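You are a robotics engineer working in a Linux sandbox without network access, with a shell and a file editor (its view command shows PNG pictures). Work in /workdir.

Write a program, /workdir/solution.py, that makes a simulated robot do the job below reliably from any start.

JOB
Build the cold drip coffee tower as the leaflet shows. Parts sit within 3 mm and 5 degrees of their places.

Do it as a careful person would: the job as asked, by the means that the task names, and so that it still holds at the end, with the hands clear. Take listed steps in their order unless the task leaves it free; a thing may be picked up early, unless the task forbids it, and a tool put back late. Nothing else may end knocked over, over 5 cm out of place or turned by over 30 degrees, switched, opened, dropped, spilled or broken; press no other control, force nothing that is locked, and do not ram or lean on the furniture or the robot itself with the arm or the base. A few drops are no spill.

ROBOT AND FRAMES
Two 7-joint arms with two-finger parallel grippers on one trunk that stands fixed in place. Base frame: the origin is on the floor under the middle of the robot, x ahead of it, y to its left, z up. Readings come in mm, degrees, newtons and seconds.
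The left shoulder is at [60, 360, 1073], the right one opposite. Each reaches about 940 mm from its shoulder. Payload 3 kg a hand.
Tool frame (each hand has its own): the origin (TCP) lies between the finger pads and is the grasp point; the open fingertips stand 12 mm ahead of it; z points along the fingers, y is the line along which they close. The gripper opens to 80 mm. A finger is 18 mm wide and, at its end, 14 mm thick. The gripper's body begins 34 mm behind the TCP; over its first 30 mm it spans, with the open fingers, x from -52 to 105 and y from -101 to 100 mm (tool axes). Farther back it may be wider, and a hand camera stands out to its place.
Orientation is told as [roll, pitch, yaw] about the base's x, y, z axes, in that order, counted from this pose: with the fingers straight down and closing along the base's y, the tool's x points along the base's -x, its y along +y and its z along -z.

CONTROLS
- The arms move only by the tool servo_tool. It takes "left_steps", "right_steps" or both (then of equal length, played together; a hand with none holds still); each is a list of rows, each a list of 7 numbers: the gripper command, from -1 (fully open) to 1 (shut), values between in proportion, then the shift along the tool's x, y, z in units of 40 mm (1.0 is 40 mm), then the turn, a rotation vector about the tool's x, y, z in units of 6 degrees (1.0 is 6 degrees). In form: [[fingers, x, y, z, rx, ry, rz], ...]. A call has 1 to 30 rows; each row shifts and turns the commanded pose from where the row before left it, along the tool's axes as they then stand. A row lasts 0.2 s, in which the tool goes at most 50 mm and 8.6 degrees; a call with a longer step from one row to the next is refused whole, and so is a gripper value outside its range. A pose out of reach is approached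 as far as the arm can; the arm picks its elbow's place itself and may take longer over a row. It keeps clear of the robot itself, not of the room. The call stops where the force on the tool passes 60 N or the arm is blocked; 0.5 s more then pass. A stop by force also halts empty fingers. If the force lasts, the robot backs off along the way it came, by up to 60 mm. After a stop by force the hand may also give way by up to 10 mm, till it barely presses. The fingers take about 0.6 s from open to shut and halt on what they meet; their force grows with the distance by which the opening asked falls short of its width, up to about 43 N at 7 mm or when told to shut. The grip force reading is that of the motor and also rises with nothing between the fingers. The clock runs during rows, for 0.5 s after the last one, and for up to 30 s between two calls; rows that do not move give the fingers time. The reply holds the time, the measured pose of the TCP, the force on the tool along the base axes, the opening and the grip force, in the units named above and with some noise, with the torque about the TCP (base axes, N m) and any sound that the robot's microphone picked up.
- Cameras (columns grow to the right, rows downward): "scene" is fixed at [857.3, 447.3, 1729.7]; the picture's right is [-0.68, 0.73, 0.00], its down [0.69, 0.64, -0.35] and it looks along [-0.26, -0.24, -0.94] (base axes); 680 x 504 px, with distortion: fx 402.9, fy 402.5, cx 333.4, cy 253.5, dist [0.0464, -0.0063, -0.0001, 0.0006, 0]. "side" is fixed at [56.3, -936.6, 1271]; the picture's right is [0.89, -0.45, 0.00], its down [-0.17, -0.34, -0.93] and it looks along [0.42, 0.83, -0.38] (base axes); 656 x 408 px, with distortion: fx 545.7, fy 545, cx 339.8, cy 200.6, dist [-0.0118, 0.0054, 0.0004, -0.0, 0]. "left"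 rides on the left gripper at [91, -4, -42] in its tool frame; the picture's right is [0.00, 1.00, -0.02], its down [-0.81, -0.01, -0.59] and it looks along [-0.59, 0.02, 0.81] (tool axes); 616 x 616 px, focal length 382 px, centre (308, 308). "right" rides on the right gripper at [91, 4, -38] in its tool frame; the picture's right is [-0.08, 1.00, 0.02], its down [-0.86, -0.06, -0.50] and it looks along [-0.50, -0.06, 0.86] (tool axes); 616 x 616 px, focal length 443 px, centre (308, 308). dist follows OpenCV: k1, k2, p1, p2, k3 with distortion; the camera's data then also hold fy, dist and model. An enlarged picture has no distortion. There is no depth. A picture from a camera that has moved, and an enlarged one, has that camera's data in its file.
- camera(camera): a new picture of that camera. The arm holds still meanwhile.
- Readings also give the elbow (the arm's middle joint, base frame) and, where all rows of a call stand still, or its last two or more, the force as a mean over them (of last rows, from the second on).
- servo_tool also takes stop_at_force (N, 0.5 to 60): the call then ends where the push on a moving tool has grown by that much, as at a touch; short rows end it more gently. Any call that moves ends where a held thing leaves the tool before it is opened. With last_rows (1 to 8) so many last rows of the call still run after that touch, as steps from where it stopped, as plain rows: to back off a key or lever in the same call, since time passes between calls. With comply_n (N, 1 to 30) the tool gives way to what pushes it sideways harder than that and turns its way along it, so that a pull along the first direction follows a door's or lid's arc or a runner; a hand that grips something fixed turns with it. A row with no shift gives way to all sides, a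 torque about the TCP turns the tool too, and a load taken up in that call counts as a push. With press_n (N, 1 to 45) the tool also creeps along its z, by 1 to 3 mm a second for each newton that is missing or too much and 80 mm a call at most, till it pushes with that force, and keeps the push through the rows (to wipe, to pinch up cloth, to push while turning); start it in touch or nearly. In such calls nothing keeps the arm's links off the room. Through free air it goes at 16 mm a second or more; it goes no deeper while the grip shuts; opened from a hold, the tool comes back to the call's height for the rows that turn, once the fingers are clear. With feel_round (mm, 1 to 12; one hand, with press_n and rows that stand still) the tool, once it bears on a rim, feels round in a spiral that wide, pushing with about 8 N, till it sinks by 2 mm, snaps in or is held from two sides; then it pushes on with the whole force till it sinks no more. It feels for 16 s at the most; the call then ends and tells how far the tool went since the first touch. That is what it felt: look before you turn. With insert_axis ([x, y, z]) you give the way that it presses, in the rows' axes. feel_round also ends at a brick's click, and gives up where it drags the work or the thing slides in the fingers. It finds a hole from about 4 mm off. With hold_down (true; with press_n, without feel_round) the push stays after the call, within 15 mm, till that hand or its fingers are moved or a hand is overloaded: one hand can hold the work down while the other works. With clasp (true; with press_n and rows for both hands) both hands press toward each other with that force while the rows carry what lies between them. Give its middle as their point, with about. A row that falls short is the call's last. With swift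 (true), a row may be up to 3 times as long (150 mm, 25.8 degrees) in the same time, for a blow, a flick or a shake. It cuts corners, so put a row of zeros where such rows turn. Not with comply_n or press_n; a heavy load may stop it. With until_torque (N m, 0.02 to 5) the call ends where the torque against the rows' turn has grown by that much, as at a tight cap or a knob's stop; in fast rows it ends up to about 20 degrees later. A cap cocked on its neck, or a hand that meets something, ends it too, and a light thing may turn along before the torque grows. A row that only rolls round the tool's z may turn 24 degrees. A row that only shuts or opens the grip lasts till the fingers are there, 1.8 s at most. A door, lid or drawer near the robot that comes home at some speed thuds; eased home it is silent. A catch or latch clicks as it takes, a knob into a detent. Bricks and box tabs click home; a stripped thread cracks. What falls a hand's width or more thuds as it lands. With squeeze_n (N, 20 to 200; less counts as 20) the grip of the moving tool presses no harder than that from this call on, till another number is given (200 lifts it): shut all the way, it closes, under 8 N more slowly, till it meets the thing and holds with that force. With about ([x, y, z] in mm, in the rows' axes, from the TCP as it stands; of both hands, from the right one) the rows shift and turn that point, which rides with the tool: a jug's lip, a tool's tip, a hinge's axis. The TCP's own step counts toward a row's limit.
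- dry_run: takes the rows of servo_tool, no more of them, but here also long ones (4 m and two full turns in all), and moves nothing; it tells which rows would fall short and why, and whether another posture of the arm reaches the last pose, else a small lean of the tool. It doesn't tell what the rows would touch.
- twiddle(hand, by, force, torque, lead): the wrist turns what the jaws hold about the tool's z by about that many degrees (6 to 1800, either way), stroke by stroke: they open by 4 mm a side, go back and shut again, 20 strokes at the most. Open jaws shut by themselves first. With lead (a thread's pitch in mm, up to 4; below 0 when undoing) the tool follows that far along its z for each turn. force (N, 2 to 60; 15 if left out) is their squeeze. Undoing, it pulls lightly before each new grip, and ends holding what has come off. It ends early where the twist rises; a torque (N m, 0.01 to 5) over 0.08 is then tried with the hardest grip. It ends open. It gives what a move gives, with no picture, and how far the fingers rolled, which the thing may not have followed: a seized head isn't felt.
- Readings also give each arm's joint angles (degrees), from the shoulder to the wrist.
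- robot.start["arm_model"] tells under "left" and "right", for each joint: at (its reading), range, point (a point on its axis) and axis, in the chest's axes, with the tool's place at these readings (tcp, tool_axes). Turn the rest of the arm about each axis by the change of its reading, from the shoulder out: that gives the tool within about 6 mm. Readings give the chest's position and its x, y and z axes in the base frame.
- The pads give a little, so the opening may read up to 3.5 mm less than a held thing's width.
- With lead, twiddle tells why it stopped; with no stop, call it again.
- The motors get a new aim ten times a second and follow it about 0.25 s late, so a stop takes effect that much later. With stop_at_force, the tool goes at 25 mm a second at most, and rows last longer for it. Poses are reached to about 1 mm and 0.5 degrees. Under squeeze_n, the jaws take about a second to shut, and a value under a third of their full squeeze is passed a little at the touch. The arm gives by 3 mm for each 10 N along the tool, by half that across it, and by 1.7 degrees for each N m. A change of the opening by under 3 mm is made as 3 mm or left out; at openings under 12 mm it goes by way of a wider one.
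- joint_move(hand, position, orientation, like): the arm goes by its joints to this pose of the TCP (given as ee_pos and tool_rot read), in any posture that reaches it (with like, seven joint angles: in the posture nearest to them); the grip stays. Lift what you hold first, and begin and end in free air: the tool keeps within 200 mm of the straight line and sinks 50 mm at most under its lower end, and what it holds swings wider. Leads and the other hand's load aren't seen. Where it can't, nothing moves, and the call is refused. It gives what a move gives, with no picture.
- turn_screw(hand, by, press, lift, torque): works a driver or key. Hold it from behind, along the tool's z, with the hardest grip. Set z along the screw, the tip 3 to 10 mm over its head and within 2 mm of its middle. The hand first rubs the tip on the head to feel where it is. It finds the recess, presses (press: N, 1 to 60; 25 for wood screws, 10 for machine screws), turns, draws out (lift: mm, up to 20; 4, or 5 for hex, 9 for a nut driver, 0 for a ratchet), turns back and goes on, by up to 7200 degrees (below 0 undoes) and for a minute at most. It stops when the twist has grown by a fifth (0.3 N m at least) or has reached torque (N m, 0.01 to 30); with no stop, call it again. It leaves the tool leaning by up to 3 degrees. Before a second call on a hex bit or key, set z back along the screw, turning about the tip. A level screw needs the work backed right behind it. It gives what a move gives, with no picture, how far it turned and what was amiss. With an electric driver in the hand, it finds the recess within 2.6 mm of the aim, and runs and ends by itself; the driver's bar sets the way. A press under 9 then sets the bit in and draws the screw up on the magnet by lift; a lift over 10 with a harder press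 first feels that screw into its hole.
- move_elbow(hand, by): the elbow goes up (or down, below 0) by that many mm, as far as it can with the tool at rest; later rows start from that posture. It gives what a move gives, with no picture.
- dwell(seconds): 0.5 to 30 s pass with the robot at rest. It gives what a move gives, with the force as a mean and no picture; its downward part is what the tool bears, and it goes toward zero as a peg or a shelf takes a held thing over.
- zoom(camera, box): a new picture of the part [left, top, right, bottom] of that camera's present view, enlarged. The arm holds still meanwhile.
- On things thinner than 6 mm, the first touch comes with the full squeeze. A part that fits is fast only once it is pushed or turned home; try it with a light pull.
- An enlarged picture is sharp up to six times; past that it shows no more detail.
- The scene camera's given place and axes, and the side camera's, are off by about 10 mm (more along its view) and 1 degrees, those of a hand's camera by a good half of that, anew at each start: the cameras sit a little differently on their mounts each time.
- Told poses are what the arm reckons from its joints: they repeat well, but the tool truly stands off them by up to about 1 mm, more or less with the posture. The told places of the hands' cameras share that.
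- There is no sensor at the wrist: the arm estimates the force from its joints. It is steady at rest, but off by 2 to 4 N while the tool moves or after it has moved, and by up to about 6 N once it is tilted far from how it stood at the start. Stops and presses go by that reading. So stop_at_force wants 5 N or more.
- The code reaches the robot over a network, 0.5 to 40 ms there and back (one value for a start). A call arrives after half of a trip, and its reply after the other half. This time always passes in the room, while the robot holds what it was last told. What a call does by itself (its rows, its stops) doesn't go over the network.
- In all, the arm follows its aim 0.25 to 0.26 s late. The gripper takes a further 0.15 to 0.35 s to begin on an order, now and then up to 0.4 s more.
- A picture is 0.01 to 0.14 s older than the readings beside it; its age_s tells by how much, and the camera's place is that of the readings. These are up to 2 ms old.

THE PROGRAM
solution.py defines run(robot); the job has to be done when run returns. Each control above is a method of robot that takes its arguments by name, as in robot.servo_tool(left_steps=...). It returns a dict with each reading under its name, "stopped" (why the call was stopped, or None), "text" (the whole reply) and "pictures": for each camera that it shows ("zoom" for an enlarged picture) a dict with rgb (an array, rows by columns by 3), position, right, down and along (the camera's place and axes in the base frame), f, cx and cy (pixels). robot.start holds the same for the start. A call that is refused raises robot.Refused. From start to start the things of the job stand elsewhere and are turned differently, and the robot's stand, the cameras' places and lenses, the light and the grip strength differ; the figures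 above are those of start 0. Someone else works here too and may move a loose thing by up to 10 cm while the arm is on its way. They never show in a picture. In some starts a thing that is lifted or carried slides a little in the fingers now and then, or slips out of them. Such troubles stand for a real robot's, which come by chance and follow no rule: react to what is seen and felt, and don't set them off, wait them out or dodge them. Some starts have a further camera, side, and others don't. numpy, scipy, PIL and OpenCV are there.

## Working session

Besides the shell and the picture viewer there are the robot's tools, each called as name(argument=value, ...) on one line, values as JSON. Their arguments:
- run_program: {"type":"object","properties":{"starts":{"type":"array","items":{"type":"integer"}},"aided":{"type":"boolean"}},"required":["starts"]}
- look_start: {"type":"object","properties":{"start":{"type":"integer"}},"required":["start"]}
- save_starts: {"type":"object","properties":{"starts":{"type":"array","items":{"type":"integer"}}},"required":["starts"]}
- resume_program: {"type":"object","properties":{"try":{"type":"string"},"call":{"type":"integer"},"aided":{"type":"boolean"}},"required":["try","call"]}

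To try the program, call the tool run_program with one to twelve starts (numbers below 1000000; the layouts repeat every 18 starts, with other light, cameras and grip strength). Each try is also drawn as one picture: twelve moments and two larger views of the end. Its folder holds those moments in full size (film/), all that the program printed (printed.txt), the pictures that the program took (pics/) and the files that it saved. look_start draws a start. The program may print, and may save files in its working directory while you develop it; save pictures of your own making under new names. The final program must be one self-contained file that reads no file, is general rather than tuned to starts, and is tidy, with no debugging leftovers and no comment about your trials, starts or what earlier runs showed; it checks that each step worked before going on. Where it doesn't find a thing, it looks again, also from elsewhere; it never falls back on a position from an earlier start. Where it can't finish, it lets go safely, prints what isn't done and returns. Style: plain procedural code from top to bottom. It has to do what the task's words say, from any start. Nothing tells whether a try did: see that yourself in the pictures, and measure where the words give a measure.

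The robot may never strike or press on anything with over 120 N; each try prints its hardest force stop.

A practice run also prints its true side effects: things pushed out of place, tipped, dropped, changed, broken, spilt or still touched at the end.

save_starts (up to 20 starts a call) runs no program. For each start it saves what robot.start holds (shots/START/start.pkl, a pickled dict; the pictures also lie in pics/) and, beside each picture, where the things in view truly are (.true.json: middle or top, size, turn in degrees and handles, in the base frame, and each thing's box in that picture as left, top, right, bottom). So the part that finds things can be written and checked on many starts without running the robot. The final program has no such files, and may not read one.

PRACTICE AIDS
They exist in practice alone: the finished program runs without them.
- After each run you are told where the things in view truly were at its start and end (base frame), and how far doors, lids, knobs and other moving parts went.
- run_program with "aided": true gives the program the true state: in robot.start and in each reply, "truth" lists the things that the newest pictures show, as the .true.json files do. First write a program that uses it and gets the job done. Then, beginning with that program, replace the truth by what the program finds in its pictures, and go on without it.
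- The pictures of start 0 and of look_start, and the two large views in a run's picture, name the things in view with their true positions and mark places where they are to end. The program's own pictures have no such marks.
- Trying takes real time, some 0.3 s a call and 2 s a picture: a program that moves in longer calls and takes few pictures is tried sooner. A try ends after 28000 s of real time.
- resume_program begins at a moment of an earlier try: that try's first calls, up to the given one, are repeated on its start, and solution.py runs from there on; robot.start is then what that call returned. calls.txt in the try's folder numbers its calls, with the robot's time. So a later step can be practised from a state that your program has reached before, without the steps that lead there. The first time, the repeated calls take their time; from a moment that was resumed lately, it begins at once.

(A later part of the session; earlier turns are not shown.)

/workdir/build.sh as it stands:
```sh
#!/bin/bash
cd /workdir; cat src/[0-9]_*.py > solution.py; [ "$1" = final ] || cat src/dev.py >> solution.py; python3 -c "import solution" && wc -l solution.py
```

```bash
cd /workdir && export OMP_NUM_THREADS=1 && ./build.sh && cat t1.py off.py fv.py jv.py ed.py sm.py
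```

```text
1762 solution.py
from off import *
for s in map(int,sys.argv[1:]):
    t=time.time();V=load(s);pts=calibrate(V);t1=time.time();find_table(V);z0=W.table;measure_kit(V);t2=time.time()
    T=truth(s);b=[t for t in T if t['name']=='tower base'][0];u=[t for t in T if t['name']=='tower upright'][0]
    print(s,len(V),'pts',len(pts),'table %.1f %.1f / %d'%(z0,W.table,b['foot_top_z'][0]),'wide %.3f/%.3f tall %.3f/%.3f'%(W.wide,b['size'][0]/170,W.tall,u['size'][2]/231),'t %.1f %.1f'%(t1-t,t2-t1))
    things=[];lf=find_leaflet(pts);o=['leaf w %.0f top %.0f'%(2*lf.solids[0].b,(lf.pose@shift(z=lf.solids[0].high))[2,3]-W.table)]
    for kind in ['base','upright','upright','pale shelf','dark shelf','valve holder','tank lid','grounds glass','water tank','carafe','shower screen']:
        r=locate(V,kind,things,90 if kind=='upright' else 0);things.append(r.items[0])
        c=ball(r.items[0])[0];tt=[np.array(t['centre']) for t in T if t['name']==NAMES.get(kind,kind).replace('valve holder','drip valve')]
        e=min([(c-x)[:2] for x in tt],key=length)
        o.append('%s %.1f'%(kind[:2],length(e)))
    print('   ','; '.join(o),'t %.1f'%(time.time()-t2))
    for v in V: del v.features
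    pickle.dump((dict(vars(W)),V,things,pts),open(f'/tmp/sv{s}.pkl','wb'))
import glob,pickle,time,sys
import tools
from tools import truth,mont
exec(compile(''.join(open(f).read() for f in sorted(glob.glob('/workdir/src/[0-9]_*.py'))),'/tmp/all.py','exec'))
open('/tmp/all.py','w').write(''.join(open(f).read() for f in sorted(glob.glob('/workdir/src/[0-9]_*.py'))))
np.set_printoptions(suppress=True,precision=2,linewidth=200,legacy='1.25')
NAMES={'base':'tower base','upright':'tower upright','carafe':'glass carafe'}
def boot(s):
    st=W.reply=pickle.load(open(f'/workdir/shots/{s}/start.pkl','rb'));W.arms={};W.held={};W.table=0
    W.random=np.random.default_rng(0);W.trim={h:np.zeros(13) for h in HANDS}
    for h in HANDS: learn_arm(h,st)
    W.told_mount={h:inverse(tool_now(h))@camera_pose(st['pictures'][h]) for h in HANDS}
def load(s):
    boot(s);V=[]
    for l in pickle.load(open(f'/workdir/runs/00{8 if s==5 else 7}_start{s}/log.pkl','rb')):
        if l['tag']=='over': W.reply=l['r'];V.append(make_view(l['pic'],l['h']))
    return V
def draw(view,items,others=(),k=2,crop=True,gain=None):
    e=expected_edges(view,items,others)
    im=np.clip(view.rgb[...,::-1]*(gain or 150/W.white[view.camera].mean()),0,255).astype(np.uint8)
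    lo,hi=np.zeros(2,int),np.array(im.shape[1::-1])
    if crop and len(e.points):
        c=(e.pixels.min(0)+e.pixels.max(0))/2;r=np.ptp(e.pixels,axis=0).max()/2+14
        lo=np.maximum(c-r,0).astype(int);hi=np.minimum(c+r,hi).astype(int)
    im=im[lo[1]:hi[1],lo[0]:hi[0]];k=900/max(im.shape[:2]);im=cv2.resize(im,None,fx=k,fy=k,interpolation=cv2.INTER_CUBIC)
    if len(e.points):
        o,c=edge_offsets(edge_strengths(view,e,6))
        for p,oo,cc in zip(e.pixels,o,c):
            cv2.circle(im,tuple(np.rint((p-lo+.5)*k-.5).astype(int).tolist()),2,(0,255,0) if cc and abs(oo)<1.5 else (0,0,255),-1)
    return im
STARTS=[0,1,2,3,5,6,8,10,11,12,14,15,16]
def sv(s):
    w,V,things,pts=pickle.load(open(f'/tmp/sv{s}.pkl','rb'));vars(W).update(w);return V,things,pts
"python3 fv.py run_dir fit# ... -> v/f.png"
from off import *
def loadrun(d):
    d='/workdir/runs/'+d; L=pickle.load(open(d+'/dev.pkl','rb'));vars(W).update(L['end']);W.arms={};W.room=L['room']
    for h in HANDS: learn_arm(h,L['start'])
    L['files']=sorted((f for f in glob.glob(d+'/pics/*.png') if not f.split('/')[-1].startswith('000_')),key=lambda f:int(f.split('/')[-1].split('_')[0]))
    return L
def withrgb(L,v):
    v.rgb=cv2.imread(L['files'][v.n])[...,::-1].copy();return v
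if __name__=='__main__':
    ims=[]
    for a in sys.argv[1:]:
        if 'start' in a: L=loadrun(a);continue
        V,items,others,spread,pivot,res=L['fits'][int(a)]
        ims+=[cv2.resize(draw(withrgb(L,v),res,others,crop=False),(600,600),interpolation=cv2.INTER_AREA) for v in V]
    n=2 if len(ims)<=4 else 3
    ims+=[ims[0]*0]*(-len(ims)%n)
    im=np.vstack([np.hstack(ims[k:k+n]) for k in range(0,len(ims),n)])
    cv2.imwrite('/workdir/v/f.png',im if n==2 else cv2.resize(im,None,fx=.8,fy=.8,interpolation=cv2.INTER_AREA))
"python3 jv.py run name hand fit# : replay a joint sighting and draw the joint solution on the 3 views"
from t5 import *
if __name__=='__main__':
  ims=[];A=sys.argv[1:]
  g=off.fit
  def f(V,it,*a):
    r=g(V,it,*a);print('  ',it[0].kind,V[0].camera,'%.2f'%r.share,r.count,r.change[:6]);return r
  off.fit=f
  while A:
    d,name,hand,k=A[:4];A=A[4:];L=loadrun(d);k=int(k);name=[n for n in ORDER if n.startswith(name)][0]
    replay(L,name,hand,[k,k+1,k+2],np.zeros(3))
    print((inverse(seat_of(name))@W.items[name].pose)[:3,3])
    mates=[key for key in W.built if W.items[key].kind in STEPS[W.items[name].kind].mates]+[name]
    ims.append(np.hstack([cv2.resize(draw(L['fits'][j][0][0],[W.items[n] for n in mates],kit_without(*mates),crop=False),(560,560),interpolation=cv2.INTER_AREA) for j in (k,k+1,k+2)]))
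  cv2.imwrite('v/f.png',np.vstack(ims))
def sub(f,a,b,n=1):
    f='/workdir/src/'+f if '/' not in f else f
    s=open(f).read(); assert s.count(a)>=1,('missing',a[:70]); assert n!=1 or s.count(a)==1,('multi',a[:70]); open(f,'w').write(s.replace(a,b))
def fun(f,name,new):
    "replace a whole top-level function"
    import re
    f='/workdir/src/'+f; s=open(f).read(); m=re.search(r'^def '+name+r'\(.*?(?=^\S|\Z)',s.replace('\ndef '+name+'(','\ndef '+name+'('),re.S|re.M)
    i=s.index('def '+name+'(');m=re.compile(r'^\S',re.M).search(s,s.index('\n',i));j=m.start() if m else len(s)
    open(f,'w').write(s[:i]+(new.strip('\n')+'\n\n\n' if new.strip() else '')+s[j:])
"python3 sm.py 014 [starts] : compact summary of dev.txt"
import sys,glob,re
run=sys.argv[1]
ds=sorted(glob.glob(f'runs/{run}_start*'),key=lambda d:int(d.split('start')[1]))
for d in ds:
    s=d.split('start')[1]
    if sys.argv[2:] and s not in sys.argv[2:]: continue
    try: L=open(d+'/dev.txt').read().split('\n')
    except FileNotFoundError: print(d,'no dev.txt'); continue
    out=[];hits=0;cur=None
    for l in L:
        if l.startswith('SURVEY'): out.append(l[7:l.index('{')])
        elif l.startswith(('PICK','HAND_OVER','PLACE','LAY')):
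            m=re.match(r'(\S+) (.*?) ([lr])\[.*\](\S+) t',l)
            nm=''.join(w[:3] for w in m[2].split())
            if nm!=cur: out.append('| '+nm); cur=nm
            out.append({'PICK':'','HAND_OVER':'>','PLACE':'=','LAY_DOWN':'_'}[m[1]]+m[3]+m[4]); hits=0
        elif 'enter [' in l and l.endswith('HIT'): hits+=1
        elif 'after release' in l:
            f=re.search(r"'foot (\S+)'",l)
            if hits: out.append('x%d'%hits)
        elif l.startswith('   !') and l.split()[3]!='hardest': out.append('<'+l[5:110]+'>')
        elif 'REFUSED' in l: out.append('REF')
        elif l and not l.startswith(' '): out.append('\n    **'+l[:120])
    print(s,' '.join(out))
```

```bash
cd /workdir && grep -n "PICK drip\|PLACE drip\|HAND_OVER drip" runs/015_start7/dev.txt; awk '/PICK drip/{f=1} f' runs/015_start7/dev.txt | cut -c1-170 | head -70
```

```text
611:PICK drip valve r[0,0,129 t15 ^ w12]6.3 t 621.3 state 17 call 470
667:PICK drip valve r[3,0,126 t90 ^ w12]6.0 t 671.4 state 18 call 507
688:PLACE drip valve r[3,0,126 t90 ^ w12]1.5 t 687.9 state 19 call 517
763:PLACE drip valve r[3,0,125 t89 ^ w12]1.5 t 737.5 state 20 call 554
828:PLACE drip valve r[3,0,125 t88 ^ w12]1.4 t 779.9 state 21 call 585
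PICK drip valve r[0,0,129 t15 ^ w12]6.3 t 621.3 state 17 call 470
   swing r 626.8 [ 792.  -63. 1048.] [  15.   39.    7.   71.   10.   56. -120.] dq 2 w 21.0 
   swing r 628.7 [847. -79. 950.] [  17.   56.    6.   53.   -8.   55. -172.] dq 2 w 21.0 
   fit#384 drip valve ['r157'] sh 0.77 n 254 [-0.3  0.3 -0.3 -0.3  0.5  0. ]
   ! servo_tool 631.9 the right forearm leant on something, up to 70 N hardest press of base, trunk or arm so far: 69 N stops so far: 1 stopped in row 8 (right hand): the
   glide r 631.9 pick [  7.2   1.8 -53.8] left [ -1.8  -2.8 -48.9] 2.3 dF [ 0.5 -0.8 -1.1] w 21.0 HIT
   ! servo_tool 632.9 the right forearm leant on something, up to 18 N hardest press of base, trunk or arm so far: 69 N stops so far: 1
   glide r 632.9 pick [-9.  -4.6  4.9] left [ 0.4 -0.   3. ] 0.3 dF [0.  0.9 0. ] w 21.0 
Setback: the drip valve is not where it was
   ! joint_move 634.6 hardest press of base, trunk or arm so far: 69 N stops so far: 1
   swing r 634.6 [ 739. -313.  969.] [   3.   32.   -1.   87.   12.   66. -130.] dq 2 w 21.0 
   ! joint_move 637.0 hardest press of base, trunk or arm so far: 69 N stops so far: 1
   swing r 637.0 [ 546. -441. 1000.] [-10.   8. -12. 121.  34.  78. -89.] dq 2 w 21.0 
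   ! joint_move 638.7 hardest press of base, trunk or arm so far: 69 N stops so far: 1
   swing r 638.7 [ 387. -425. 1041.] [-22. -17. -22. 154.  56.  89. -48.] dq 1 w 21.0 
   fit#385 base ['l158', 'r159', 's160'] sh 0.43 n 760 [ 0.   2.   0.   0.  -0.  -0.5]
   fit#386 base ['l158', 'r159', 's160'] sh 0.41 n 760 [ 0.   2.   0.   0.  -0.  -0.5]
   fit#387 base ['l158', 'r159', 's160'] sh 0.39 n 822 [ 0.6 -2.1  0.  -0.  -0.   0.2]
   fit#388 base ['l158', 'r159', 's160'] sh 0.41 n 802 [ 0.2  1.1  0.   0.   0.  -0.4]
   fit#389 base ['l158', 'r159', 's160'] sh 0.38 n 817 [ 0.1 -0.3  0.   0.  -0.   0. ]
   ! joint_move 642.5 hardest press of base, trunk or arm so far: 69 N stops so far: 1
   swing r 642.5 [ 492. -368.  999.] [  7.  -1.  -5. 129.  -6.  75. -60.] dq 4 w 21.0 
   ! joint_move 644.9 hardest press of base, trunk or arm so far: 69 N stops so far: 1
   swing r 644.9 [ 616.   34. 1127.] [ 36.  14.  10. 103. -69.  61. -72.] dq 1 w 21.0 
   ! joint_move 645.7 hardest press of base, trunk or arm so far: 69 N stops so far: 1
   swing r 645.7 [ 614.   45. 1081.] [ 37.  18.  10. 104. -71.  61. -67.] dq 2 w 21.0 
   ! dwell 646.8 hardest press of base, trunk or arm so far: 69 N stops so far: 1
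   fit#390 drip valve ['s161', 'r162'] sh 0.71 n 49 [-0.4  1.1 -1.5  0.2 -1.1  0. ]
   ! joint_move 652.6 hardest press of base, trunk or arm so far: 69 N stops so far: 1
   swing r 652.6 [ 698.   11. 1148.] [ 32.  24.   9.  84. -53.  63. -89.] dq 1 w 21.0 
   ! joint_move 653.7 hardest press of base, trunk or arm so far: 69 N stops so far: 1
   swing r 653.7 [ 763.  -29. 1116.] [  27.   31.    4.   77.  -37.   56. -102.] dq 1 w 21.0 
   ! dwell 654.7 hardest press of base, trunk or arm so far: 69 N stops so far: 1
   fit#391 drip valve ['r162', 'r163'] sh 0.65 n 102 [-0.1 -0.7 -0.3 -0.5  0.3 -0. ]
Setback: no free way was found for the drip valve
   ! joint_move 656.7 hardest press of base, trunk or arm so far: 69 N stops so far: 1
   swing r 656.7 [ 668. -309. 1043.] [ 10.  15.  -4. 102.  -6.  67. -84.] dq 1 w 21.0 
   ! joint_move 658.3 hardest press of base, trunk or arm so far: 69 N stops so far: 1
   swing r 658.3 [ 493. -425. 1012.] [ -6.  -1. -13. 128.  25.  78. -66.] dq 1 w 21.0 
   ! joint_move 659.8 hardest press of base, trunk or arm so far: 69 N stops so far: 1
   swing r 659.8 [ 386. -426. 1041.] [-22. -17. -22. 154.  56.  89. -48.] dq 1 w 21.0 
   fit#392 base ['l164', 'r165', 's166'] sh 0.36 n 816 [ 0.2 -0.5  0.   0.   0.   0.1]
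   fit#393 base ['l164', 'r165', 's166'] sh 0.35 n 821 [ 0.5  0.3  0.  -0.   0.  -0.5]
   fit#394 base ['l164', 'r165', 's166'] sh 0.38 n 815 [-0.2  0.7  0.  -0.  -0.   0. ]
   fit#395 base ['l164', 'r165', 's166'] sh 0.35 n 816 [ 0.2 -0.5  0.   0.   0.   0.1]
   fit#396 base ['l164', 'r165', 's166'] sh 0.35 n 815 [-0.  0.  0.  0.  0. -0.]
   ! joint_move 662.2 hardest press of base, trunk or arm so far: 69 N stops so far: 1
   swing r 662.2 [ 530. -412.  995.] [ -4.  -0. -10. 130.  26.  65. -43.] dq 5 w 21.0 
   ! joint_move 663.7 hardest press of base, trunk or arm so far: 69 N stops so far: 1
   swing r 663.7 [ 716. -184. 1043.] [ 13.  16.   2. 106.  -4.  41. -38.] dq 1 w 21.0 
   ! dwell 664.7 hardest press of base, trunk or arm so far: 69 N stops so far: 1
   fit#397 drip valve ['s167', 'r168'] sh 0.72 n 140 [ 1.2  0.  -0.6  0.5  0.3  0. ]
   ! joint_move 670.4 hardest press of base, trunk or arm so far: 69 N stops so far: 1
   swing r 670.4 [ 761. -164. 1099.] [ 16.  22.   1.  89.  -7.  52. -58.] dq 0 w 21.0 
   ! dwell 671.4 hardest press of base, trunk or arm so far: 69 N stops so far: 1
   fit#398 drip valve ['r168', 'r169'] sh 0.65 n 203 [-0.6 -0.4  0.1  0.3 -0.1 -0. ]
PICK drip valve r[3,0,126 t90 ^ w12]6.0 t 671.4 state 18 call 507
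   ! servo_tool 673.1 hardest press of base, trunk or arm so far: 69 N stops so far: 1
   ! joint_move 675.4 hardest press of base, trunk or arm so far: 69 N stops so far: 1
   swing r 675.4 [ 796. -176. 1011.] [-1. 43.  8. 72. 46. 71.  3.] dq 1 w 21.0 
   ! joint_move 677.1 hardest press of base, trunk or arm so far: 69 N stops so far: 1
   swing r 677.1 [ 847. -113.  910.] [-4. 64. 16. 65. 91. 67. 48.] dq 1 w 21.0 
   ! dwell 678.2 hardest press of base, trunk or arm so far: 69 N stops so far: 1
   fit#399 drip valve ['r170'] sh 0.75 n 97 [-0.2  1.4 -0.  -0.2  0.3  0. ]
   ! servo_tool 680.4 hardest press of base, trunk or arm so far: 69 N stops so far: 1
   glide r 680.4 pick [  7.1  27.5 -27. ] left [1.5 0.3 0.3] 0.4 dF [ 0.2 -0.3 -0.4] w 21.0 
   fit#400 drip valve ['r171'] sh 0.55 n 55 [-0.3 -0.6 -0.2  0.3 -0.2 -0. ]
   fit#401 drip valve ['r171'] sh 0.55 n 55 [-0.4 -0.8 -0.1  0.2 -0.1 -0. ]
   fit#402 drip valve ['r171'] sh 0.55 n 55 [ 0.1  0.2 -0.1  0.1 -0.1 -0. ]
   fit#403 drip valve ['r171'] sh 0.55 n 55 [-0.4 -0.8 -0.1  0.2 -0.1 -0. ]
```

```bash
cd /workdir && sed -n 688,762p runs/015_start7/dev.txt | grep -v "hardest press" | cut -c1-150; cat t5.py
```

```text
PLACE drip valve r[3,0,126 t90 ^ w12]1.5 t 687.9 state 19 call 517
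   swing r 690.1 [ 827. -106. 1038.] [-6. 61. 19. 55. 75. 82. 66.] dq 1 w 11.0 
   swing r 692.4 [ 697.  202. 1248.] [17. 40. 28. 65. 83. 46. 75.] dq 2 w 11.0 
   swing r 695.5 [ 583.    5. 1154.] [  3.  42.  22.  67.  55. 114.  59.] dq 3 w 11.0 
   swing r 697.3 [ 480.  -69. 1067.] [ 16.  32.  15.  79.  13. 124.  18.] dq 0 w 11.0 
   swing r 699.0 [ 472. -182. 1118.] [ 29.  21.   9.  92. -29. 133. -24.] dq 0 w 11.0 
   swing r 700.6 [ 589. -138. 1182.] [ 40.  23.   4.  89. -66. 118. -55.] dq 1 w 11.0 
   swing r 702.4 [ 654.   31. 1223.] [ 43.  19.   6.  96. -97.  80. -65.] dq 1 w 11.0 
   fit#405 drip valve ['r172'] sh 0.89 n 9 [-0.7  0.1 -1.1 -0.   0.2  0. ]
   fit#406 dark shelf ['r172'] sh 0.00 n 0 [0. 0. 0. 0. 0. 0.]
   fit#407 dark shelf ['l173'] sh 0.46 n 545 [-2.7 -0.9  0.3  0.  -0.   0.4]
   fit#408 dark shelf ['s174'] sh 0.95 n 56 [-1.  -0.3  0.6  0.  -0.  -0. ]
   fit#409 drip valve ['r172'] sh 0.80 n 10 [-0.7  0.1 -1.1 -0.   0.   0. ]
   fit#410 drip valve ['l173'] sh 0.53 n 139 [ 1.1  0.6  0.3 -0.   0.   0.2]
   fit#411 drip valve ['s174'] sh 1.00 n 8 [-0.4 -0.4 -0.5  0.   0.1  0.1]
   joint [ 57.2  56.5 133.9] -> [ 58.5  56.4 134.6] lean 0.1
   glide r 707.9 line_up [ 70.4 -40.5 -28.7] left [ 0.7  0.3 -0.3] 0.3 dF [0.7 0.4 1.8] w 11.0 
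   fit#412 drip valve ['r175'] sh 1.00 n 9 [-0.9  0.  -1.4 -0.   0.3  0. ]
   fit#413 dark shelf ['r175'] sh 0.00 n 0 [0. 0. 0. 0. 0. 0.]
   fit#414 dark shelf ['l176'] sh 0.45 n 683 [-2.3 -0.7  0.3  0.  -0.   0.1]
   fit#415 dark shelf ['s177'] sh 1.00 n 25 [-0.8  0.2  0.3 -0.  -0.  -0.1]
   fit#416 drip valve ['r175'] sh 1.00 n 9 [-1.   0.1 -1.4 -0.   0.   0. ]
   fit#417 drip valve ['l176'] sh 0.51 n 132 [ 0.9  0.6  0.4 -0.   0.1  0.1]
   fit#418 drip valve ['s177'] sh 1.00 n 6 [ 0.  -0.2  0.   0.   0.   0. ]
   joint [  0.2   0.6 106.2] -> [  0.7   0.6 106.6] lean 0.1
   glide r 718.1 enter [  0.   0. -12.] left [-0.5 -0.1  0.6] 0.0 dF [ 1.4 -0.2 -0.4] w 11.0 
   fit#419 drip valve ['r178'] sh 0.89 n 9 [-1.   0.  -1.5 -0.   0.3  0. ]
   fit#420 dark shelf ['r178'] sh 0.00 n 0 [0. 0. 0. 0. 0. 0.]
   fit#421 dark shelf ['l179'] sh 0.45 n 715 [-1.4 -0.2  0.4  0.  -0.   0. ]
   fit#422 dark shelf ['s180'] sh 1.00 n 20 [-0.2  0.2  0.  -0.  -0.  -0. ]
   fit#423 drip valve ['r178'] sh 0.89 n 9 [-1.   0.1 -1.5 -0.   0.   0. ]
   fit#424 drip valve ['l179'] sh 0.56 n 138 [ 1.6  0.7  0.5 -0.   0.7 -0.3]
   fit#425 drip valve ['s180'] sh 1.00 n 7 [-0.  0. -0. -0. -0. -0.]
   joint [-0.1 -0.4 93.4] -> [-2.  -1.3 94.3] lean 1.0
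   glide r 722.0 line_up [ -0.1   0.1 -74.1] left [ 0.4  0.5 -0.9] 0.4 dF [-0.6  0.2  0.6] w 11.0 
   fit#426 drip valve ['r181'] sh 0.89 n 9 [-1.1  0.  -1.6 -0.   0.4  0. ]
   fit#427 dark shelf ['r181'] sh 1.00 n 14 [ 0. -0. -0. -0. -0. -0.]
   fit#428 dark shelf ['l182'] sh 0.44 n 742 [-1.4  0.   0.6  0.   0.  -0.1]
   fit#429 dark shelf ['s183'] sh 0.93 n 48 [-0.2  0.1  0.1 -0.   0.   0. ]
   fit#430 drip valve ['r181'] sh 0.80 n 10 [-1.1  0.1 -1.6 -0.   0.1  0. ]
   fit#431 drip valve ['l182'] sh 0.26 n 150 [ 0.   0.1  0.1 -0.   0.  -0.1]
   fit#432 drip valve ['s183'] sh 1.00 n 10 [-0.4 -0.3 -0.6  0.   0.1  0.2]
   glide r 727.3 place [ 0.   0.  87.8] left [ 0.1  0.1 -0.1] 0.1 dF [ 0.8  0.  -1.8] w 11.0 
   glide r 731.4 place [-70.3  41.6  26.8] left [ 0.1 -0.4 -0.2] 0.3 dF [ 0.1 -0.1  0.5] w 11.0 
Setback: the drip valve is not where it should be
   swing r 733.7 [ 588. -331. 1067.] [ 21.   7.  -3. 115. -46.  84. -60.] dq 0 w 11.0 
   swing r 735.6 [ 407. -418.  994.] [ -1.  -5. -12. 135.   5.  87. -54.] dq 4 w 11.0 
   swing r 737.5 [ 386. -426. 1041.] [-22. -17. -22. 154.  56.  89. -48.] dq 1 w 11.0 
   fit#433 base ['l184', 'r185', 's186'] sh 0.40 n 750 [-1.   3.3 -0.  -0.  -0.  -1. ]
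   fit#434 base ['l184', 'r185', 's186'] sh 0.40 n 751 [-1.   3.3 -0.  -0.  -0.  -1. ]
   fit#435 base ['l184', 'r185', 's186'] sh 0.41 n 746 [ 0.  -0.1 -0.  -0.  -0.  -0. ]
   fit#436 base ['l184', 'r185', 's186'] sh 0.40 n 750 [-1.   3.3 -0.  -0.  -0.  -1. ]
   fit#437 base ['l184', 'r185', 's186'] sh 0.41 n 748 [ 0. -0. -0. -0. -0. -0.]
"replay sight_joint on the last hover sight before each seating; compare with offset implied by the seated tool pose"
from fv import *
import off,re
def cases(d):
    L=loadrun(d); name=None; last=[]; S=[]; out=[]
    for l in open(f'runs/{d}/dev.txt'):
        if l.startswith('PLACE'): m=re.match(r'PLACE (.*?) ([lr])\[',l); name=m[1]; hand={'l':'left','r':'right'}[m[2]]; S=[]
        elif 'fit#' in l: last.append(int(l.split('#')[1].split()[0]))
        elif l.startswith('   joint'): S.append(last[-3:])
        elif 'before release' in l and len(S)>1:
            foot=re.search(r"'foot (\S+)'",l)
            if not foot or abs(float(foot[1])-STEPS[name.replace('first ','').replace('second ','')].height)<2: out.append((name,hand,S[-2],S[-1]))
    return L,out
def replay(L,name,hand,F,kick):
    V=[withrgb(L,L['fits'][k][0][0]) for k in F]; _,items,others,_,tool,_=L['fits'][F[0]]
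    names=list(L['end']['items']); o=list(others); o.insert(names.index(name),items[0])
    W.items={n:part(i.kind,i.pose) for n,i in zip(names,o)}; W.built=['base']+ORDER[:ORDER.index(name)]
    W.held={hand:SimpleNamespace(name=name,hand=hand,pose=None)}
    off.tool_now=lambda h:tool; off.look=lambda c,*a,**k:[v for v in V if v.camera==c][0]
    correct(W.built,shift(*kick))
    for _ in range(2): sight_joint(name,hand)
    return tool
if __name__=='__main__':
    E={}
    for d in [a for a in sys.argv[1:] if 'start' in a] or ['015_start0','015_start1','014_start2','014_start3','014_start5','015_start6','015_start7','015_start8','015_start9']:
        L,C=cases(d); row=[]
        for name,hand,F,G in C:
            if [a for a in sys.argv[1:] if 'start' not in a] and not any(a in name for a in sys.argv[1:]): continue
            W.random=np.random.default_rng(1)
            try: replay(L,name,hand,F,np.random.default_rng(F[0]).normal(0,1,3))
            except Setback as e: row.append(str(e)); continue
            e=(inverse(seat_of(name))@L['fits'][G[0]][4]@inverse(W.held[hand].pose))[:3,3]
            row.append('%s#%d %s'%(name[:3],F[0],str(e.round(1)).replace('  ',' '))); E.setdefault(W.items[name].kind,[]).append(e)
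        print(d[9:],' '.join(row),flush=True)
    for k,e in E.items(): print(k,'mean',np.mean(e,0),'rms',np.sqrt(np.mean(np.square(e),0)))
```

```bash
cd /workdir && export OMP_NUM_THREADS=1 && (python3 t1.py 0 1 2 3 5 6 8 > /tmp/a.txt & python3 t1.py 10 11 12 14 15 16 > /tmp/b.txt; wait; cat /tmp/a.txt /tmp/b.txt)
```

```text
0 12 pts 2087 table 687.3 690.2 / 691 wide 0.918/0.924 tall 0.932/0.935 t 3.4 11.7
    leaf w 438 top 287; ba 0.6; up 0.9; up 0.5; pa 0.6; da 0.0; va 0.3; ta 0.3; gr 0.8; wa 0.6; ca 0.5; sh 0.9 t 21.6
1 12 pts 2142 table 636.3 638.9 / 639 wide 0.897/0.900 tall 0.908/0.909 t 3.1 10.3
    leaf w 390 top 262; ba 0.4; up 0.2; up 0.3; pa 0.1; da 0.8; va 0.2; ta 0.4; gr 0.3; wa 0.5; ca 0.9; sh 0.3 t 16.8
2 12 pts 2981 table 760.8 763.2 / 763 wide 1.114/1.118 tall 0.978/0.983 t 2.8 12.3
    leaf w 460 top 301; ba 0.2; up 0.7; up 0.7; pa 0.8; da 1.0; va 0.5; ta 0.4; gr 0.4; wa 0.9; ca 1.9; sh 0.4 t 23.1
3 12 pts 2488 table 752.2 752.8 / 753 wide 1.059/1.065 tall 1.112/1.117 t 3.1 12.3
    leaf w 480 top 313; ba 0.9; up 0.5; up 0.6; pa 0.5; da 0.8; va 0.5; ta 0.5; gr 0.5; wa 0.5; ca 1.9; sh 4.9 t 17.9
5 12 pts 2280 table 754.5 754.7 / 754 wide 1.101/1.106 tall 1.152/1.156 t 2.4 10.3
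    leaf w 472 top 316; ba 0.6; up 0.4; up 0.5; pa 0.6; da 0.7; va 1.2; ta 0.5; gr 0.4; wa 0.2; ca 0.8; sh 0.7 t 19.4
6 12 pts 2358 table 836.4 836.3 / 837 wide 1.013/1.012 tall 1.040/1.039 t 2.8 10.7
    leaf w 491 top 279; ba 0.1; up 0.5; up 1.1; pa 0.2; da 1.0; va 1.1; ta 0.9; gr 1.0; wa 1.2; ca 0.9; sh 0.3 t 19.1
8 12 pts 2702 table 802.2 803.3 / 804 wide 1.064/1.065 tall 1.001/1.004 t 3.1 12.3
    leaf w 434 top 287; ba 1.1; up 1.0; up 0.8; pa 0.9; da 0.7; va 0.5; ta 1.2; gr 0.4; wa 0.5; ca 2.7; sh 0.8 t 20.0
10 12 pts 2185 table 703.2 705.7 / 707 wide 0.895/0.894 tall 0.979/0.987 t 3.2 12.7
    leaf w 423 top 255; ba 1.3; up 0.4; up 0.7; pa 0.6; da 1.1; va 0.6; ta 1.1; gr 1.2; wa 0.5; ca 2.0; sh 4.8 t 22.0
11 12 pts 2696 table 771.3 774.5 / 774 wide 0.897/0.900 tall 0.911/0.913 t 3.0 10.2
    leaf w 448 top 266; ba 0.4; up 0.2; up 0.1; pa 0.8; da 0.2; va 0.1; ta 0.4; gr 0.9; wa 0.8; ca 1.6; sh 0.7 t 16.4
12 12 pts 1640 table 715.0 718.8 / 719 wide 0.878/0.882 tall 0.871/0.874 t 2.6 11.6
    leaf w 425 top 289; ba 1.2; up 0.5; up 0.8; pa 1.3; da 0.7; va 1.3; ta 0.5; gr 0.7; wa 1.1; ca 2.5; sh 1.2 t 21.1
14 12 pts 2759 table 713.9 717.4 / 718 wide 0.940/0.941 tall 0.883/0.887 t 4.6 12.0
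    leaf w 427 top 284; ba 0.7; up 0.8; up 1.0; pa 0.5; da 0.7; va 1.0; ta 0.5; gr 0.6; wa 0.5; ca 0.8; sh 0.8 t 17.0
15 12 pts 2427 table 790.5 792.4 / 791 wide 0.995/1.000 tall 1.032/1.039 t 2.5 10.2
    leaf w 453 top 274; ba 0.8; up 0.5; up 0.4; pa 0.7; da 0.5; va 0.4; ta 1.2; gr 0.3; wa 1.0; ca 0.4; sh 0.6 t 18.2
16 12 pts 1950 table 837.2 839.8 / 840 wide 0.989/0.994 tall 1.132/1.134 t 2.5 11.0
    leaf w 491 top 287; ba 0.6; up 0.2; up 0.3; pa 0.5; da 0.8; va 0.3; ta 0.8; gr 0.4; wa 0.6; ca 1.4; sh 1.3 t 19.3
```

```bash
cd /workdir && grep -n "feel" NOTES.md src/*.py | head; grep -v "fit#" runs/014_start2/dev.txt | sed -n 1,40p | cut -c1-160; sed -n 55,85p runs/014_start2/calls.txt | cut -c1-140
```

```text
   swing l 81.3 [ 405.  337. 1242.] [  0. -60.  -2. 153.  17.  53. -68.] dq 1 w 54.0 
   swing r 83.0 [ 371. -384. 1224.] [-10. -45. -17. 144.  38.  89. -29.] dq 1 w 54.0 
SURVEY table 764.0 wide 1.114 tall 0.979 {'base': [731.0, 76.0], 'first up': [685.0, 437.0], 'second u': [660.0, 332.0], 'pale she': [573.0, 119.0], 'dark she':
PICK first upright l[8,0,93 t75 ^ w66]1.3 t 83.0 state 0 call 44
   swing l 88.8 [ 566.  338. 1124.] [   2.  -14.   -2.  129.    9.   56. -122.] dq 0 w 75.0 
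   swing l 90.8 [651. 332. 858.] [   3.   31.   -0.  105.    1.   59. -177.] dq 1 w 75.0 
   glide l 94.6 pick [ -7.5  -0.5 -53.1] left [ 0.2  0.1 -0.1] 0.1 dF [ 0.5 -0.3  2.1] w 75.0 
   glide l 98.0 pick [ -2.2   0.  -26.2] left [-0.3 -0.1 -1.4] 0.3 dF [-0.2 -0.6  0.1] w 75.0 
   grip first upright 66.8 66.4 50.0 True
   glide l 102.8 pick [ 0.  0. 50.] left [ 0.6 -0.5  0.8] 0.0 dF [-0.1 -0.2 -4.3] w 66.4 
PLACE first upright l[8,0,93 t75 ^ w66]1.1 t 102.8 state 1 call 54
   swing l 106.2 [667. 180. 866.] [  4.  33.   4. 107.  54.  54. -69.] dq 0 w 66.4 
   swing l 110.3 [723.  96. 937.] [  5.  33.   9. 107. 105.  53.  39.] dq 1 w 66.4 
   joint [77.7 -0.7 72. ] -> [75.1 -0.1 72.3] lean 0.4
   glide l 116.3 line_up [ 29.8 -69.6 -49.3] left [ 0.4 -0.4  0.6] 0.2 dF [0.6 0.  0.9] w 66.4 
   joint [ 0.2  0.3 22.4] -> [ 0.   0.3 22.9] lean 0.2
   glide l 120.2 enter [  0.   0. -12.] left [ 0.3  0.5 -9.1] 0.2 dF [-3.5 -0.3  3.2] w 66.4 HIT
   glide l 120.9 enter [0.3 0.5 2.9] left [-0.7 -1.6  0.6] 0.1 dF [ 3.1 -0.4 -3.7] w 66.4 
   joint [ 1.4 -0.9 22.3] -> [ 1.  -0.9 22.2] lean 0.2
   glide l 129.2 enter [  0.   0. -12.] left [ 0.8  0.5 -8.9] 0.3 dF [-1.3  0.2 -0.1] w 66.4 HIT
   glide l 130.1 enter [0.8 0.5 3.1] left [ 0.2 -0.8  0.5] 0.4 dF [ 0.7 -0.2 -1.4] w 66.4 
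   joint [ 0.3 -0.  22.3] -> [ 0.4  0.1 22.5] lean 0.1
   glide l 138.0 enter [  0.   0. -12.] left [  0.2  -0.4 -10.2] 0.3 dF [1.6 0.2 2. ] w 66.4 HIT
   glide l 138.7 enter [ 0.2 -0.4  1.8] left [ 0.2 -0.4  0.1] 0.3 dF [ 0.4 -0.7 -3.1] w 66.4 
   joint [ 0.6 -0.5 23.1] -> [ 0.4 -0.3 22.9] lean 0.4
   glide l 146.8 enter [  0.   0. -12.] left [ 0.4  0.3 -8.8] 0.1 dF [-0.7 -0.9 -0.3] w 66.4 HIT
   glide l 147.7 enter [0.4 0.3 3.2] left [-0.6 -0.8 -0. ] 0.5 dF [-0.9 -0.6 -0.1] w 66.4 
   joint [ 1.8  0.5 23. ] -> [ 0.2  0.6 23.1] lean 0.2
   glide l 155.4 enter [  0.   0. -12.] left [-0.2  0.  -9.6] 0.1 dF [-0.5  0.1  2.1] w 66.4 HIT
   glide l 156.1 enter [-0.2  0.   2.4] left [-0.1  0.1  0.6] 0.0 dF [-0.8  0.5 -2.2] w 66.4 
   joint [-1.  -0.8 23. ] -> [-0.6 -0.7 22.7] lean 0.2
   glide l 162.6 enter [  0.   0. -12.] left [ -0.4  -0.1 -10.3] 0.1 dF [-1.3  0.   1.1] w 66.4 HIT
   glide l 163.3 enter [-0.4 -0.1  1.7] left [0.1 0.1 0.8] 0.1 dF [ 0.   0.8 -1. ] w 66.4 
   joint [ 1.5 -0.5 22.1] -> [ 1.2 -0.5 22.2] lean 0.0
   glide l 173.9 enter [  0.   0. -12.] left [-0.   0.1 -0.1] 0.0 dF [-0.9 -0.5  0.8] w 66.4 
   glide l 175.0 insert [ 0.   0.  -7.6] left [-0.3  0.3  0.3] 0.1 dF [ 0.4 -0.6  0.8] w 66.4 
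   glide l 177.8 insert [ -0.3   0.3 -10.7] left [-0.4 -0.6 -8.6] 0.5 dF [ 0.6  0.2 -0.2] w 66.4 HIT
   joint [0.  1.4 0.7] -> [-0.4  0.9  0.6] lean 0.2
  before release first upright off [-0.2  0.6  0.6] ang 0.2 ('TRUE err', array([-0. , -0. ,  1.3]), 'tilt', 0, 'foot 7.1')
   glide l 183.3 let_go [-30.3  70.9  31.3] left [ 0.1 -0.4  0.7] 0.1 dF [ 0.2 -1.7 -0.6] w 72.2 
55 106.2 s joint_move
56 110.3 s joint_move
57 111.3 s dwell
58 111.3 s camera
59 111.3 s zoom
60 111.3 s zoom
61 116.3 s servo_tool
62 116.3 s camera
63 116.3 s zoom
64 116.3 s zoom
65 120.2 s servo_tool
66 120.9 s servo_tool
67 120.9 s camera
68 121.0 s zoom
69 121.0 s zoom
70 122.4 s servo_tool
71 123.1 s servo_tool
72 123.8 s servo_tool
73 124.5 s servo_tool
74 125.2 s servo_tool
75 126.0 s servo_tool
76 129.2 s servo_tool
77 130.1 s servo_tool
78 130.1 s camera
79 130.1 s zoom
80 130.1 s zoom
81 131.7 s servo_tool
82 132.4 s servo_tool
83 133.1 s servo_tool
84 133.8 s servo_tool
85 134.5 s servo_tool
```

```bash
cd /workdir && cat > src/x_feel.py <<'EOF'
import numpy as np
from scipy.spatial.transform import Rotation as R
np.set_printoptions(suppress=True, precision=1, legacy='1.25')
def run(robot):
    h='left'; S={'r':robot.start}
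    def pose():
        r=S['r']; return R.from_euler('xyz',r[h+'_tool_rot'],degrees=True).as_matrix()@np.diag([-1,1,-1.]),np.array(r[h+'_ee_pos'])
    S['r']=robot.dwell(seconds=0.5)
    R0,p0=pose()
    def go(p,step=3,**k):
        Rn,pn=pose();w=(p-pn)@Rn;n=min(int(np.linalg.norm(w)/step)+1,30)
        sp=R.from_matrix(Rn.T@R0).as_rotvec(degrees=True)
        S['r']=robot.servo_tool(**{h+'_steps':[[1,*(w/n/40).tolist(),*(sp/n/6).tolist()]]*n},**k)
    def txt(): return ' '.join(l for l in S['r']['text'].split('\n') if not l.startswith(('left_','right_','chest','clock')))[:330]
    for o in [(0,0),(1.5,1.5),(-1.5,1.5),(2.5,0),(0,-2.5),(-2,-1)]:
        go(p0+[*o,0]); go(p0+[*o,0]); t=S['r']['clock']
        S['r']=robot.servo_tool(**{h+'_steps':[[1,0,0,0,0,0,0]]*5},press_n=8,feel_round=4,insert_axis=(np.array([0,0,-1.])@pose()[0]).tolist())
        print(o,pose()[1]-p0,R.from_matrix(pose()[0]@R0.T).as_rotvec(degrees=True),'t %.1f'%(S['r']['clock']-t),S['r'][h+'_ft_force'],txt())
        p=pose()[1];p[2]=p0[2];go(p)
EOF
cp src/x_feel.py solution.py
```

```text
(no output)
```

resume_program(try="014_start2", call=64)

```text
start 2: the program ran to its end; ended at 225 s after 25 calls; force stops 0; side effects: dt side0 is still touched; picture: runs/016_start2/film.png
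truly, at the start (base frame, mm): tower base middle [730.0, 76.0, 777.0], turned 113.0 degrees; tower upright middle [659.0, 332.0, 770.0], turned 1.0 degrees; tower upright middle [684.0, 437.0, 770.0], turned -27.0 degrees; pale shelf middle [573.0, 119.0, 770.0], turned -65.0 degrees; dark shelf middle [850.0, 241.0, 770.0], turned -71.0 degrees; glass carafe middle [669.0, -111.0, 806.0], turned -56.0 degrees; grounds glass middle [621.0, -220.0, 794.0], turned -92.0 degrees; shower screen middle [579.0, -97.0, 777.0], turned -108.0 degrees; water tank middle [889.0, -262.0, 807.0], turned -174.0 degrees; drip valve middle [848.0, -39.0, 830.0], turned 133.0 degrees; tank lid middle [733.0, -203.0, 773.0], turned -78.0 degrees; knock rod middle [666.0, -491.0, 779.0], turned -126.0 degrees; door lever middle [374.0, 618.0, 1058.0], turned to -0.0 degrees (shut 0.0, open 40.0); valve holder middle [848.0, -39.0, 777.0], turned -60.0 degrees; knock box middle [834.0, -460.0, 811.0], turned -61.0 degrees; tumbler middle [899.0, 466.0, 811.0], turned 62.0 degrees
truly, at the end (base frame, mm): tower base middle [729.0, 83.0, 777.0], turned 113.0 degrees; tower upright middle [755.0, 22.0, 908.0], turned -67.0 degrees; tower upright middle [684.0, 437.0, 770.0], turned -27.0 degrees; pale shelf middle [573.0, 119.0, 770.0], turned -65.0 degrees; dark shelf middle [850.0, 241.0, 770.0], turned -71.0 degrees; glass carafe middle [669.0, -111.0, 806.0], turned -56.0 degrees; grounds glass middle [621.0, -220.0, 794.0], turned -92.0 degrees; shower screen middle [579.0, -97.0, 777.0], turned -108.0 degrees; water tank middle [889.0, -262.0, 807.0], turned -174.0 degrees; drip valve middle [848.0, -39.0, 830.0], turned 133.0 degrees; tank lid middle [733.0, -203.0, 773.0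], turned -78.0 degrees; valve holder middle [848.0, -39.0, 777.0], turned -60.0 degrees; leaflet middle [1038.0, 129.0, 905.0], turned -86.0 degrees
truly, parts that move: door lever turns from 0 (shut) to 40 (open) degrees: -0 at the start, -0 to -0 on the way, -0 at the end; door turns from 0 (shut) to 100 (open) degrees: 0 at the start, 0 to 0 on the way, 0 at the end
(0, 0) [  0.3   0.3 -22.9] [-0.4  0.   0.7] t 18.6 [2.0, 1.2, 9.5] left joints allow a turn about the tool's z of: [250.0, -80.0] the left tool went since the first touch: [-0.4, 0.8, -0.6]
(1.5, 1.5) [ -0.8  -0.4 -22.6] [-0.3  0.1 -0.1] t 5.6 [-1.5, -0.2, 3.8] left joints allow a turn about the tool's z of: [250.0, -80.0] the left tool went since the first touch: [-3.0, -1.2, -20.5] stopped in row 5 (left hand): it sank and bears again, or is held from two sides; the commanded pose is now the measured one
(-1.5, 1.5) [ -1.7   0.4 -23.4] [-0.7 -0.3  1.6] t 18.7 [-2.7, -4.5, 8.8] left joints allow a turn about the tool's z of: [250.0, -80.0] the left tool went since the first touch: [-0.5, -0.3, -0.6]
(2.5, 0) [ -0.7   4.8 -23.5] [-0.2 -0.1  0.3] t 15.0 [-1.6, -0.6, 4.5] left joints allow a turn about the tool's z of: [250.0, -80.0] the left tool went since the first touch: [-3.9, 4.8, -20.8] stopped in row 5 (left hand): it sank and bears again, or is held from two sides; the commanded pose is now the measured one
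(0, -2.5) [-1.2 -2.9 -3.1] [-0.3 -0.2 -0.1] t 17.3 [0.6, -2.8, 7.3] left joints allow a turn about the tool's z of: [250.0, -80.0] the left tool went since the first touch: [-1.4, -0.5, -0.2]
(-2, -1) [ -0.5   3.8 -23.7] [-0.1 -0.1  0.3] t 11.2 [0.3, -0.6, 3.9] left joints allow a turn about the tool's z of: [250.0, -80.0] the left tool went since the first touch: [1.6, 5.0, -20.6] stopped in row 5 (left hand): it sank and bears again, or is held from two sides; the commanded pose is now the measured one
```

```bash
cd /workdir; python3 sm.py 014 | cut -c1-420; python3 sm.py 015 | grep -v "^    \*\*" | cut -c1-420
```

```text
0 table 691.5 wide 0.914 tall 0.930  | firupr l1.7 
    **Setback: the first upright is not where it was 
    **CRASH Traceback (most recent call last): 
    **KeyError: 'upright'
2 table 764.0 wide 1.114 tall 0.979  | firupr l1.3 =l1.1 x6 | secupr l1.1 =l0.9 | car l0.5 =l2.3 x1 | palshe r1.1 >l0.6 =l2.8 | grogla l0.6 =l2.0 | shoscr l0.4 =l4.6 | darshe l1.7 =l0.4 | wattan r0.6 =r0.3 | drival r1.0 =r1.0 | tanlid r0.5 =r1.8
3 table 753.1 wide 1.059 tall 1.116  | firupr l0.5 >r1.0 =r0.9 | secupr l0.9 =l1.1 | car r0.8 =r3.1 x1 | palshe l1.0 >r0.3 =r2.4 | grogla r0.7 =r4.6 | shoscr r0.6 =r4.8 | darshe l3.6 
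    **Setback: the dark shelf is not where it was l2.0 =l2.4 | wattan r0.5 =r0.3 | drival r0.5 =r0.8 | tanlid r0.9 =r1.8
5 table 754.8 wide 1.099 tall 1.152  | firupr l1.2 =l2.2 | secupr l1.4 =l1.8 | car l1.9 =l3.4 x1 | palshe r1.1 >l0.4 =l2.1 | grogla r1.5 =r3.6 | shoscr l0.9 =l4.8 | darshe l2.2 =l1.8 | wattan r0.5 =r0.4 | drival r0.6 =r1.0 | tanlid r0.7 =r2.1
0 table 691.1 wide 0.916 tall 0.933  | firupr l1.7 =l1.3 x1 | secupr l0.8 =l1.0 
1 table 637.9 wide 0.897 tall 0.908  | firupr l1.4 =l1.9 x3 | secupr l1.8 =l1.8 x3 | car l1.8 =l4.4 x1 | palshe l2.2 =l3.3 | grogla l0.4 =l1.7 
4 table 848.8 wide 1.102 tall 1.101  | firupr l1.0 =l1.1 
6 table 835.7 wide 1.011 tall 1.043  | firupr r1.0 >l0.6 =l0.7 | secupr l0.5 >r1.0 =r1.6 | car l1.0 =l2.4 
7 table 737.3 wide 1.037 tall 1.072  | firupr l1.8 =l1.6 x2 | secupr l0.7 =l1.3 x3 | car r0.4 =r2.6 x4 | palshe l0.3 >r0.9 =r3.4 | grogla r0.4 =r1.8 | shoscr r1.6 =r5.4 | darshe l1.7 =l0.5 | wattan r0.4 =r0.2 | drival r6.3 <servo_tool 631.9 the right forearm leant on something, up to 70 N hardest press of base, trunk or arm so > <servo_tool 632.9 the right forearm leant on something, up to 18 N hardest press of base,
8 table 804.7 wide 1.062 tall 0.999  | firupr l1.7 =l0.8 | secupr l0.8 =l0.8 | car r1.3 
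9 table 739.4 wide 0.853 tall 0.953  | firupr l1.2 <servo_tool 108.0 stopped in row 10 (left hand): the held thing left the tool; the commanded pose is now t> =l0.8 
```

```bash
cd /workdir && awk '/PLACE carafe/{f=1} f' runs/015_start6/dev.txt | grep -v "swing" | sed -n 1,36p | cut -c1-150; c=$(grep "PLACE carafe" runs/015_start6/dev.txt | head -1 | awk '{print $NF}'); sed -n "$c,$((c+26))p" runs/015_start6/calls.txt | tr '\n' ';'
```

```text
PLACE carafe l[5,0,80 t75 ^ w47]2.4 t 263.4 state 7 call 161
   fit#74 carafe ['l47'] sh 0.67 n 103 [ 0.9 -0.  -0.7 -0.  -0.4 -0.1]
   fit#75 base ['l47'] sh 0.94 n 86 [-1.5 -0.4  0.9 -0.  -0.  -0. ]
   fit#76 base ['r48'] sh 0.30 n 257 [ 3.7 -0.4  1.8  0.  -0.   0. ]
   fit#77 base ['s49'] sh 0.78 n 242 [-1.  -0.4 -1.5  0.   0.   0. ]
   fit#78 carafe ['l47'] sh 0.67 n 103 [ 1.3 -0.1 -1.1 -0.  -0.1 -0.1]
   fit#79 carafe ['r48'] sh 0.00 n 56 [0. 0. 0. 0. 0. 0.]
   fit#80 carafe ['s49'] sh 0.98 n 31 [-0.3  1.4 -0.8 -0.1 -0.2 -0.1]
   joint [ -0.9 -76.9  56.7] -> [  1.5 -77.4  57.2] lean 0.4
   glide l 270.9 line_up [ -8.3  76.8 -49. ] left [-1.  -1.3 -1.2] 0.2 dF [ 0.3 -0.7  0.3] w 49.1 
   fit#81 carafe ['l50'] sh 0.69 n 101 [ 0.3  0.1 -0.7 -0.1  0.5 -0.2]
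   fit#82 base ['l50'] sh 0.82 n 53 [ 0.  0.  0.  0.  0. -0.]
   fit#83 base ['r51'] sh 0.18 n 206 [ 4.5 -1.5  0.4 -0.  -0.   0. ]
   fit#84 base ['s52'] sh 1.00 n 177 [ 0.7 -0.6 -0.5  0.   0.   0. ]
   fit#85 carafe ['l50'] sh 0.71 n 101 [ 0.4  0.1 -0.8 -0.2  0.2 -0.3]
   fit#86 carafe ['r51'] sh 0.00 n 50 [0. 0. 0. 0. 0. 0.]
   fit#87 carafe ['s52'] sh 0.55 n 31 [-0.3  0.7 -0.8 -0.   0.1 -0. ]
   joint [1.2 1.4 9.5] -> [ 1.3  1.6 10. ] lean 0.8
   glide l 279.1 enter [  0.   0. -12.] left [ 0.4  0.8 -6.7] 0.1 dF [0.8 0.8 2.4] w 49.1 HIT
   glide l 280.0 enter [0.4 0.8 5.3] left [-0.2 -0.7  0.3] 0.0 dF [-1.   2.  -2.3] w 49.1 
   fit#88 carafe ['l53'] sh 0.70 n 103 [ 0.5 -0.4 -0.3  0.   0.  -0.1]
   fit#89 base ['l53'] sh 0.86 n 57 [ 0.   0.3  0.1  0.   0.  -0. ]
   fit#90 base ['r54'] sh 0.22 n 209 [ 4.8 -1.3  0.9 -0.  -0.   0.8]
   fit#91 base ['s55'] sh 0.99 n 178 [ 0.5 -0.7 -0.5  0.   0.   0. ]
   fit#92 carafe ['l53'] sh 0.70 n 102 [ 0.6 -0.4 -0.4 -0.1  0.2 -0.2]
   fit#93 carafe ['r54'] sh 0.00 n 51 [0. 0. 0. 0. 0. 0.]
   fit#94 carafe ['s55'] sh 0.60 n 30 [-0.2  0.8 -0.3  0.   0.1  0.1]
   joint [0.9 0.8 8. ] -> [1.  1.4 8.3] lean 0.9
   glide l 288.0 enter [  0.   0. -12.] left [-0.   0.9 -8.2] 0.1 dF [-0.7  1.8  2.9] w 49.1 HIT
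   glide l 288.9 enter [-0.   0.9  3.8] left [ 0.7 -0.1  0.2] 0.2 dF [ 0.  -1.5 -3.4] w 49.1 
   fit#95 carafe ['l56'] sh 0.70 n 97 [ 0.2 -0.1 -0.5 -0.  -0.1 -0.1]
   fit#96 base ['l56'] sh 0.89 n 58 [-0.  -0.5 -0.2 -0.   0.  -0.1]
   fit#97 base ['r57'] sh 0.39 n 229 [ 5.  -0.5  1.7 -0.   0.  -0. ]
   fit#98 base ['s58'] sh 1.00 n 173 [ 0.5 -0.7 -0.6  0.   0.   0. ]
   fit#99 carafe ['l56'] sh 0.70 n 97 [ 0.2 -0.2 -0.6 -0.1 -0.  -0.2]
   fit#100 carafe ['r57'] sh 0.00 n 56 [0. 0. 0. 0. 0. 0.]
161 263.4 s servo_tool;162 265.1 s joint_move;163 266.1 s dwell;164 266.1 s camera;165 266.2 s zoom;166 266.2 s zoom;167 270.9 s servo_tool;168 270.9 s camera;169 270.9 s zoom;170 270.9 s zoom;171 272.0 s servo_tool;172 272.7 s servo_tool;173 273.4 s servo_tool;174 274.1 s servo_tool;175 274.9 s servo_tool;176 275.6 s servo_tool;177 279.1 s servo_tool;178 280.0 s servo_tool;179 280.0 s camera;180 280.0 s zoom;181 280.0 s zoom;182 281.1 s servo_tool;183 281.8 s servo_tool;184 282.6 s servo_tool;185 283.3 s servo_tool;186 284.0 s servo_tool;187 284.7 s servo_tool;
```

```bash
cd /workdir && python3 - <<'EOF'
s=open('src/x_feel.py').read()
s=s.replace("t=S['r']['clock']\n","go(p0+[*o,-12],.5,stop_at_force=6);t=S['r']['clock'];print('hit',pose()[1]-p0)\n        if pose()[1][2]-p0[2]<-7.5: go(p0+[*o,0]);continue\n")
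s=s.replace("if not l.startswith(('left_','right_','chest','clock')))","if not l.startswith(('left_','right_','chest','clock','left joints')))")
open('solution.py','w').write(s)
EOF
export OMP_NUM_THREADS=1; python3 fv.py 015_start6 82 83 84 86
```

```text
(no output)
```

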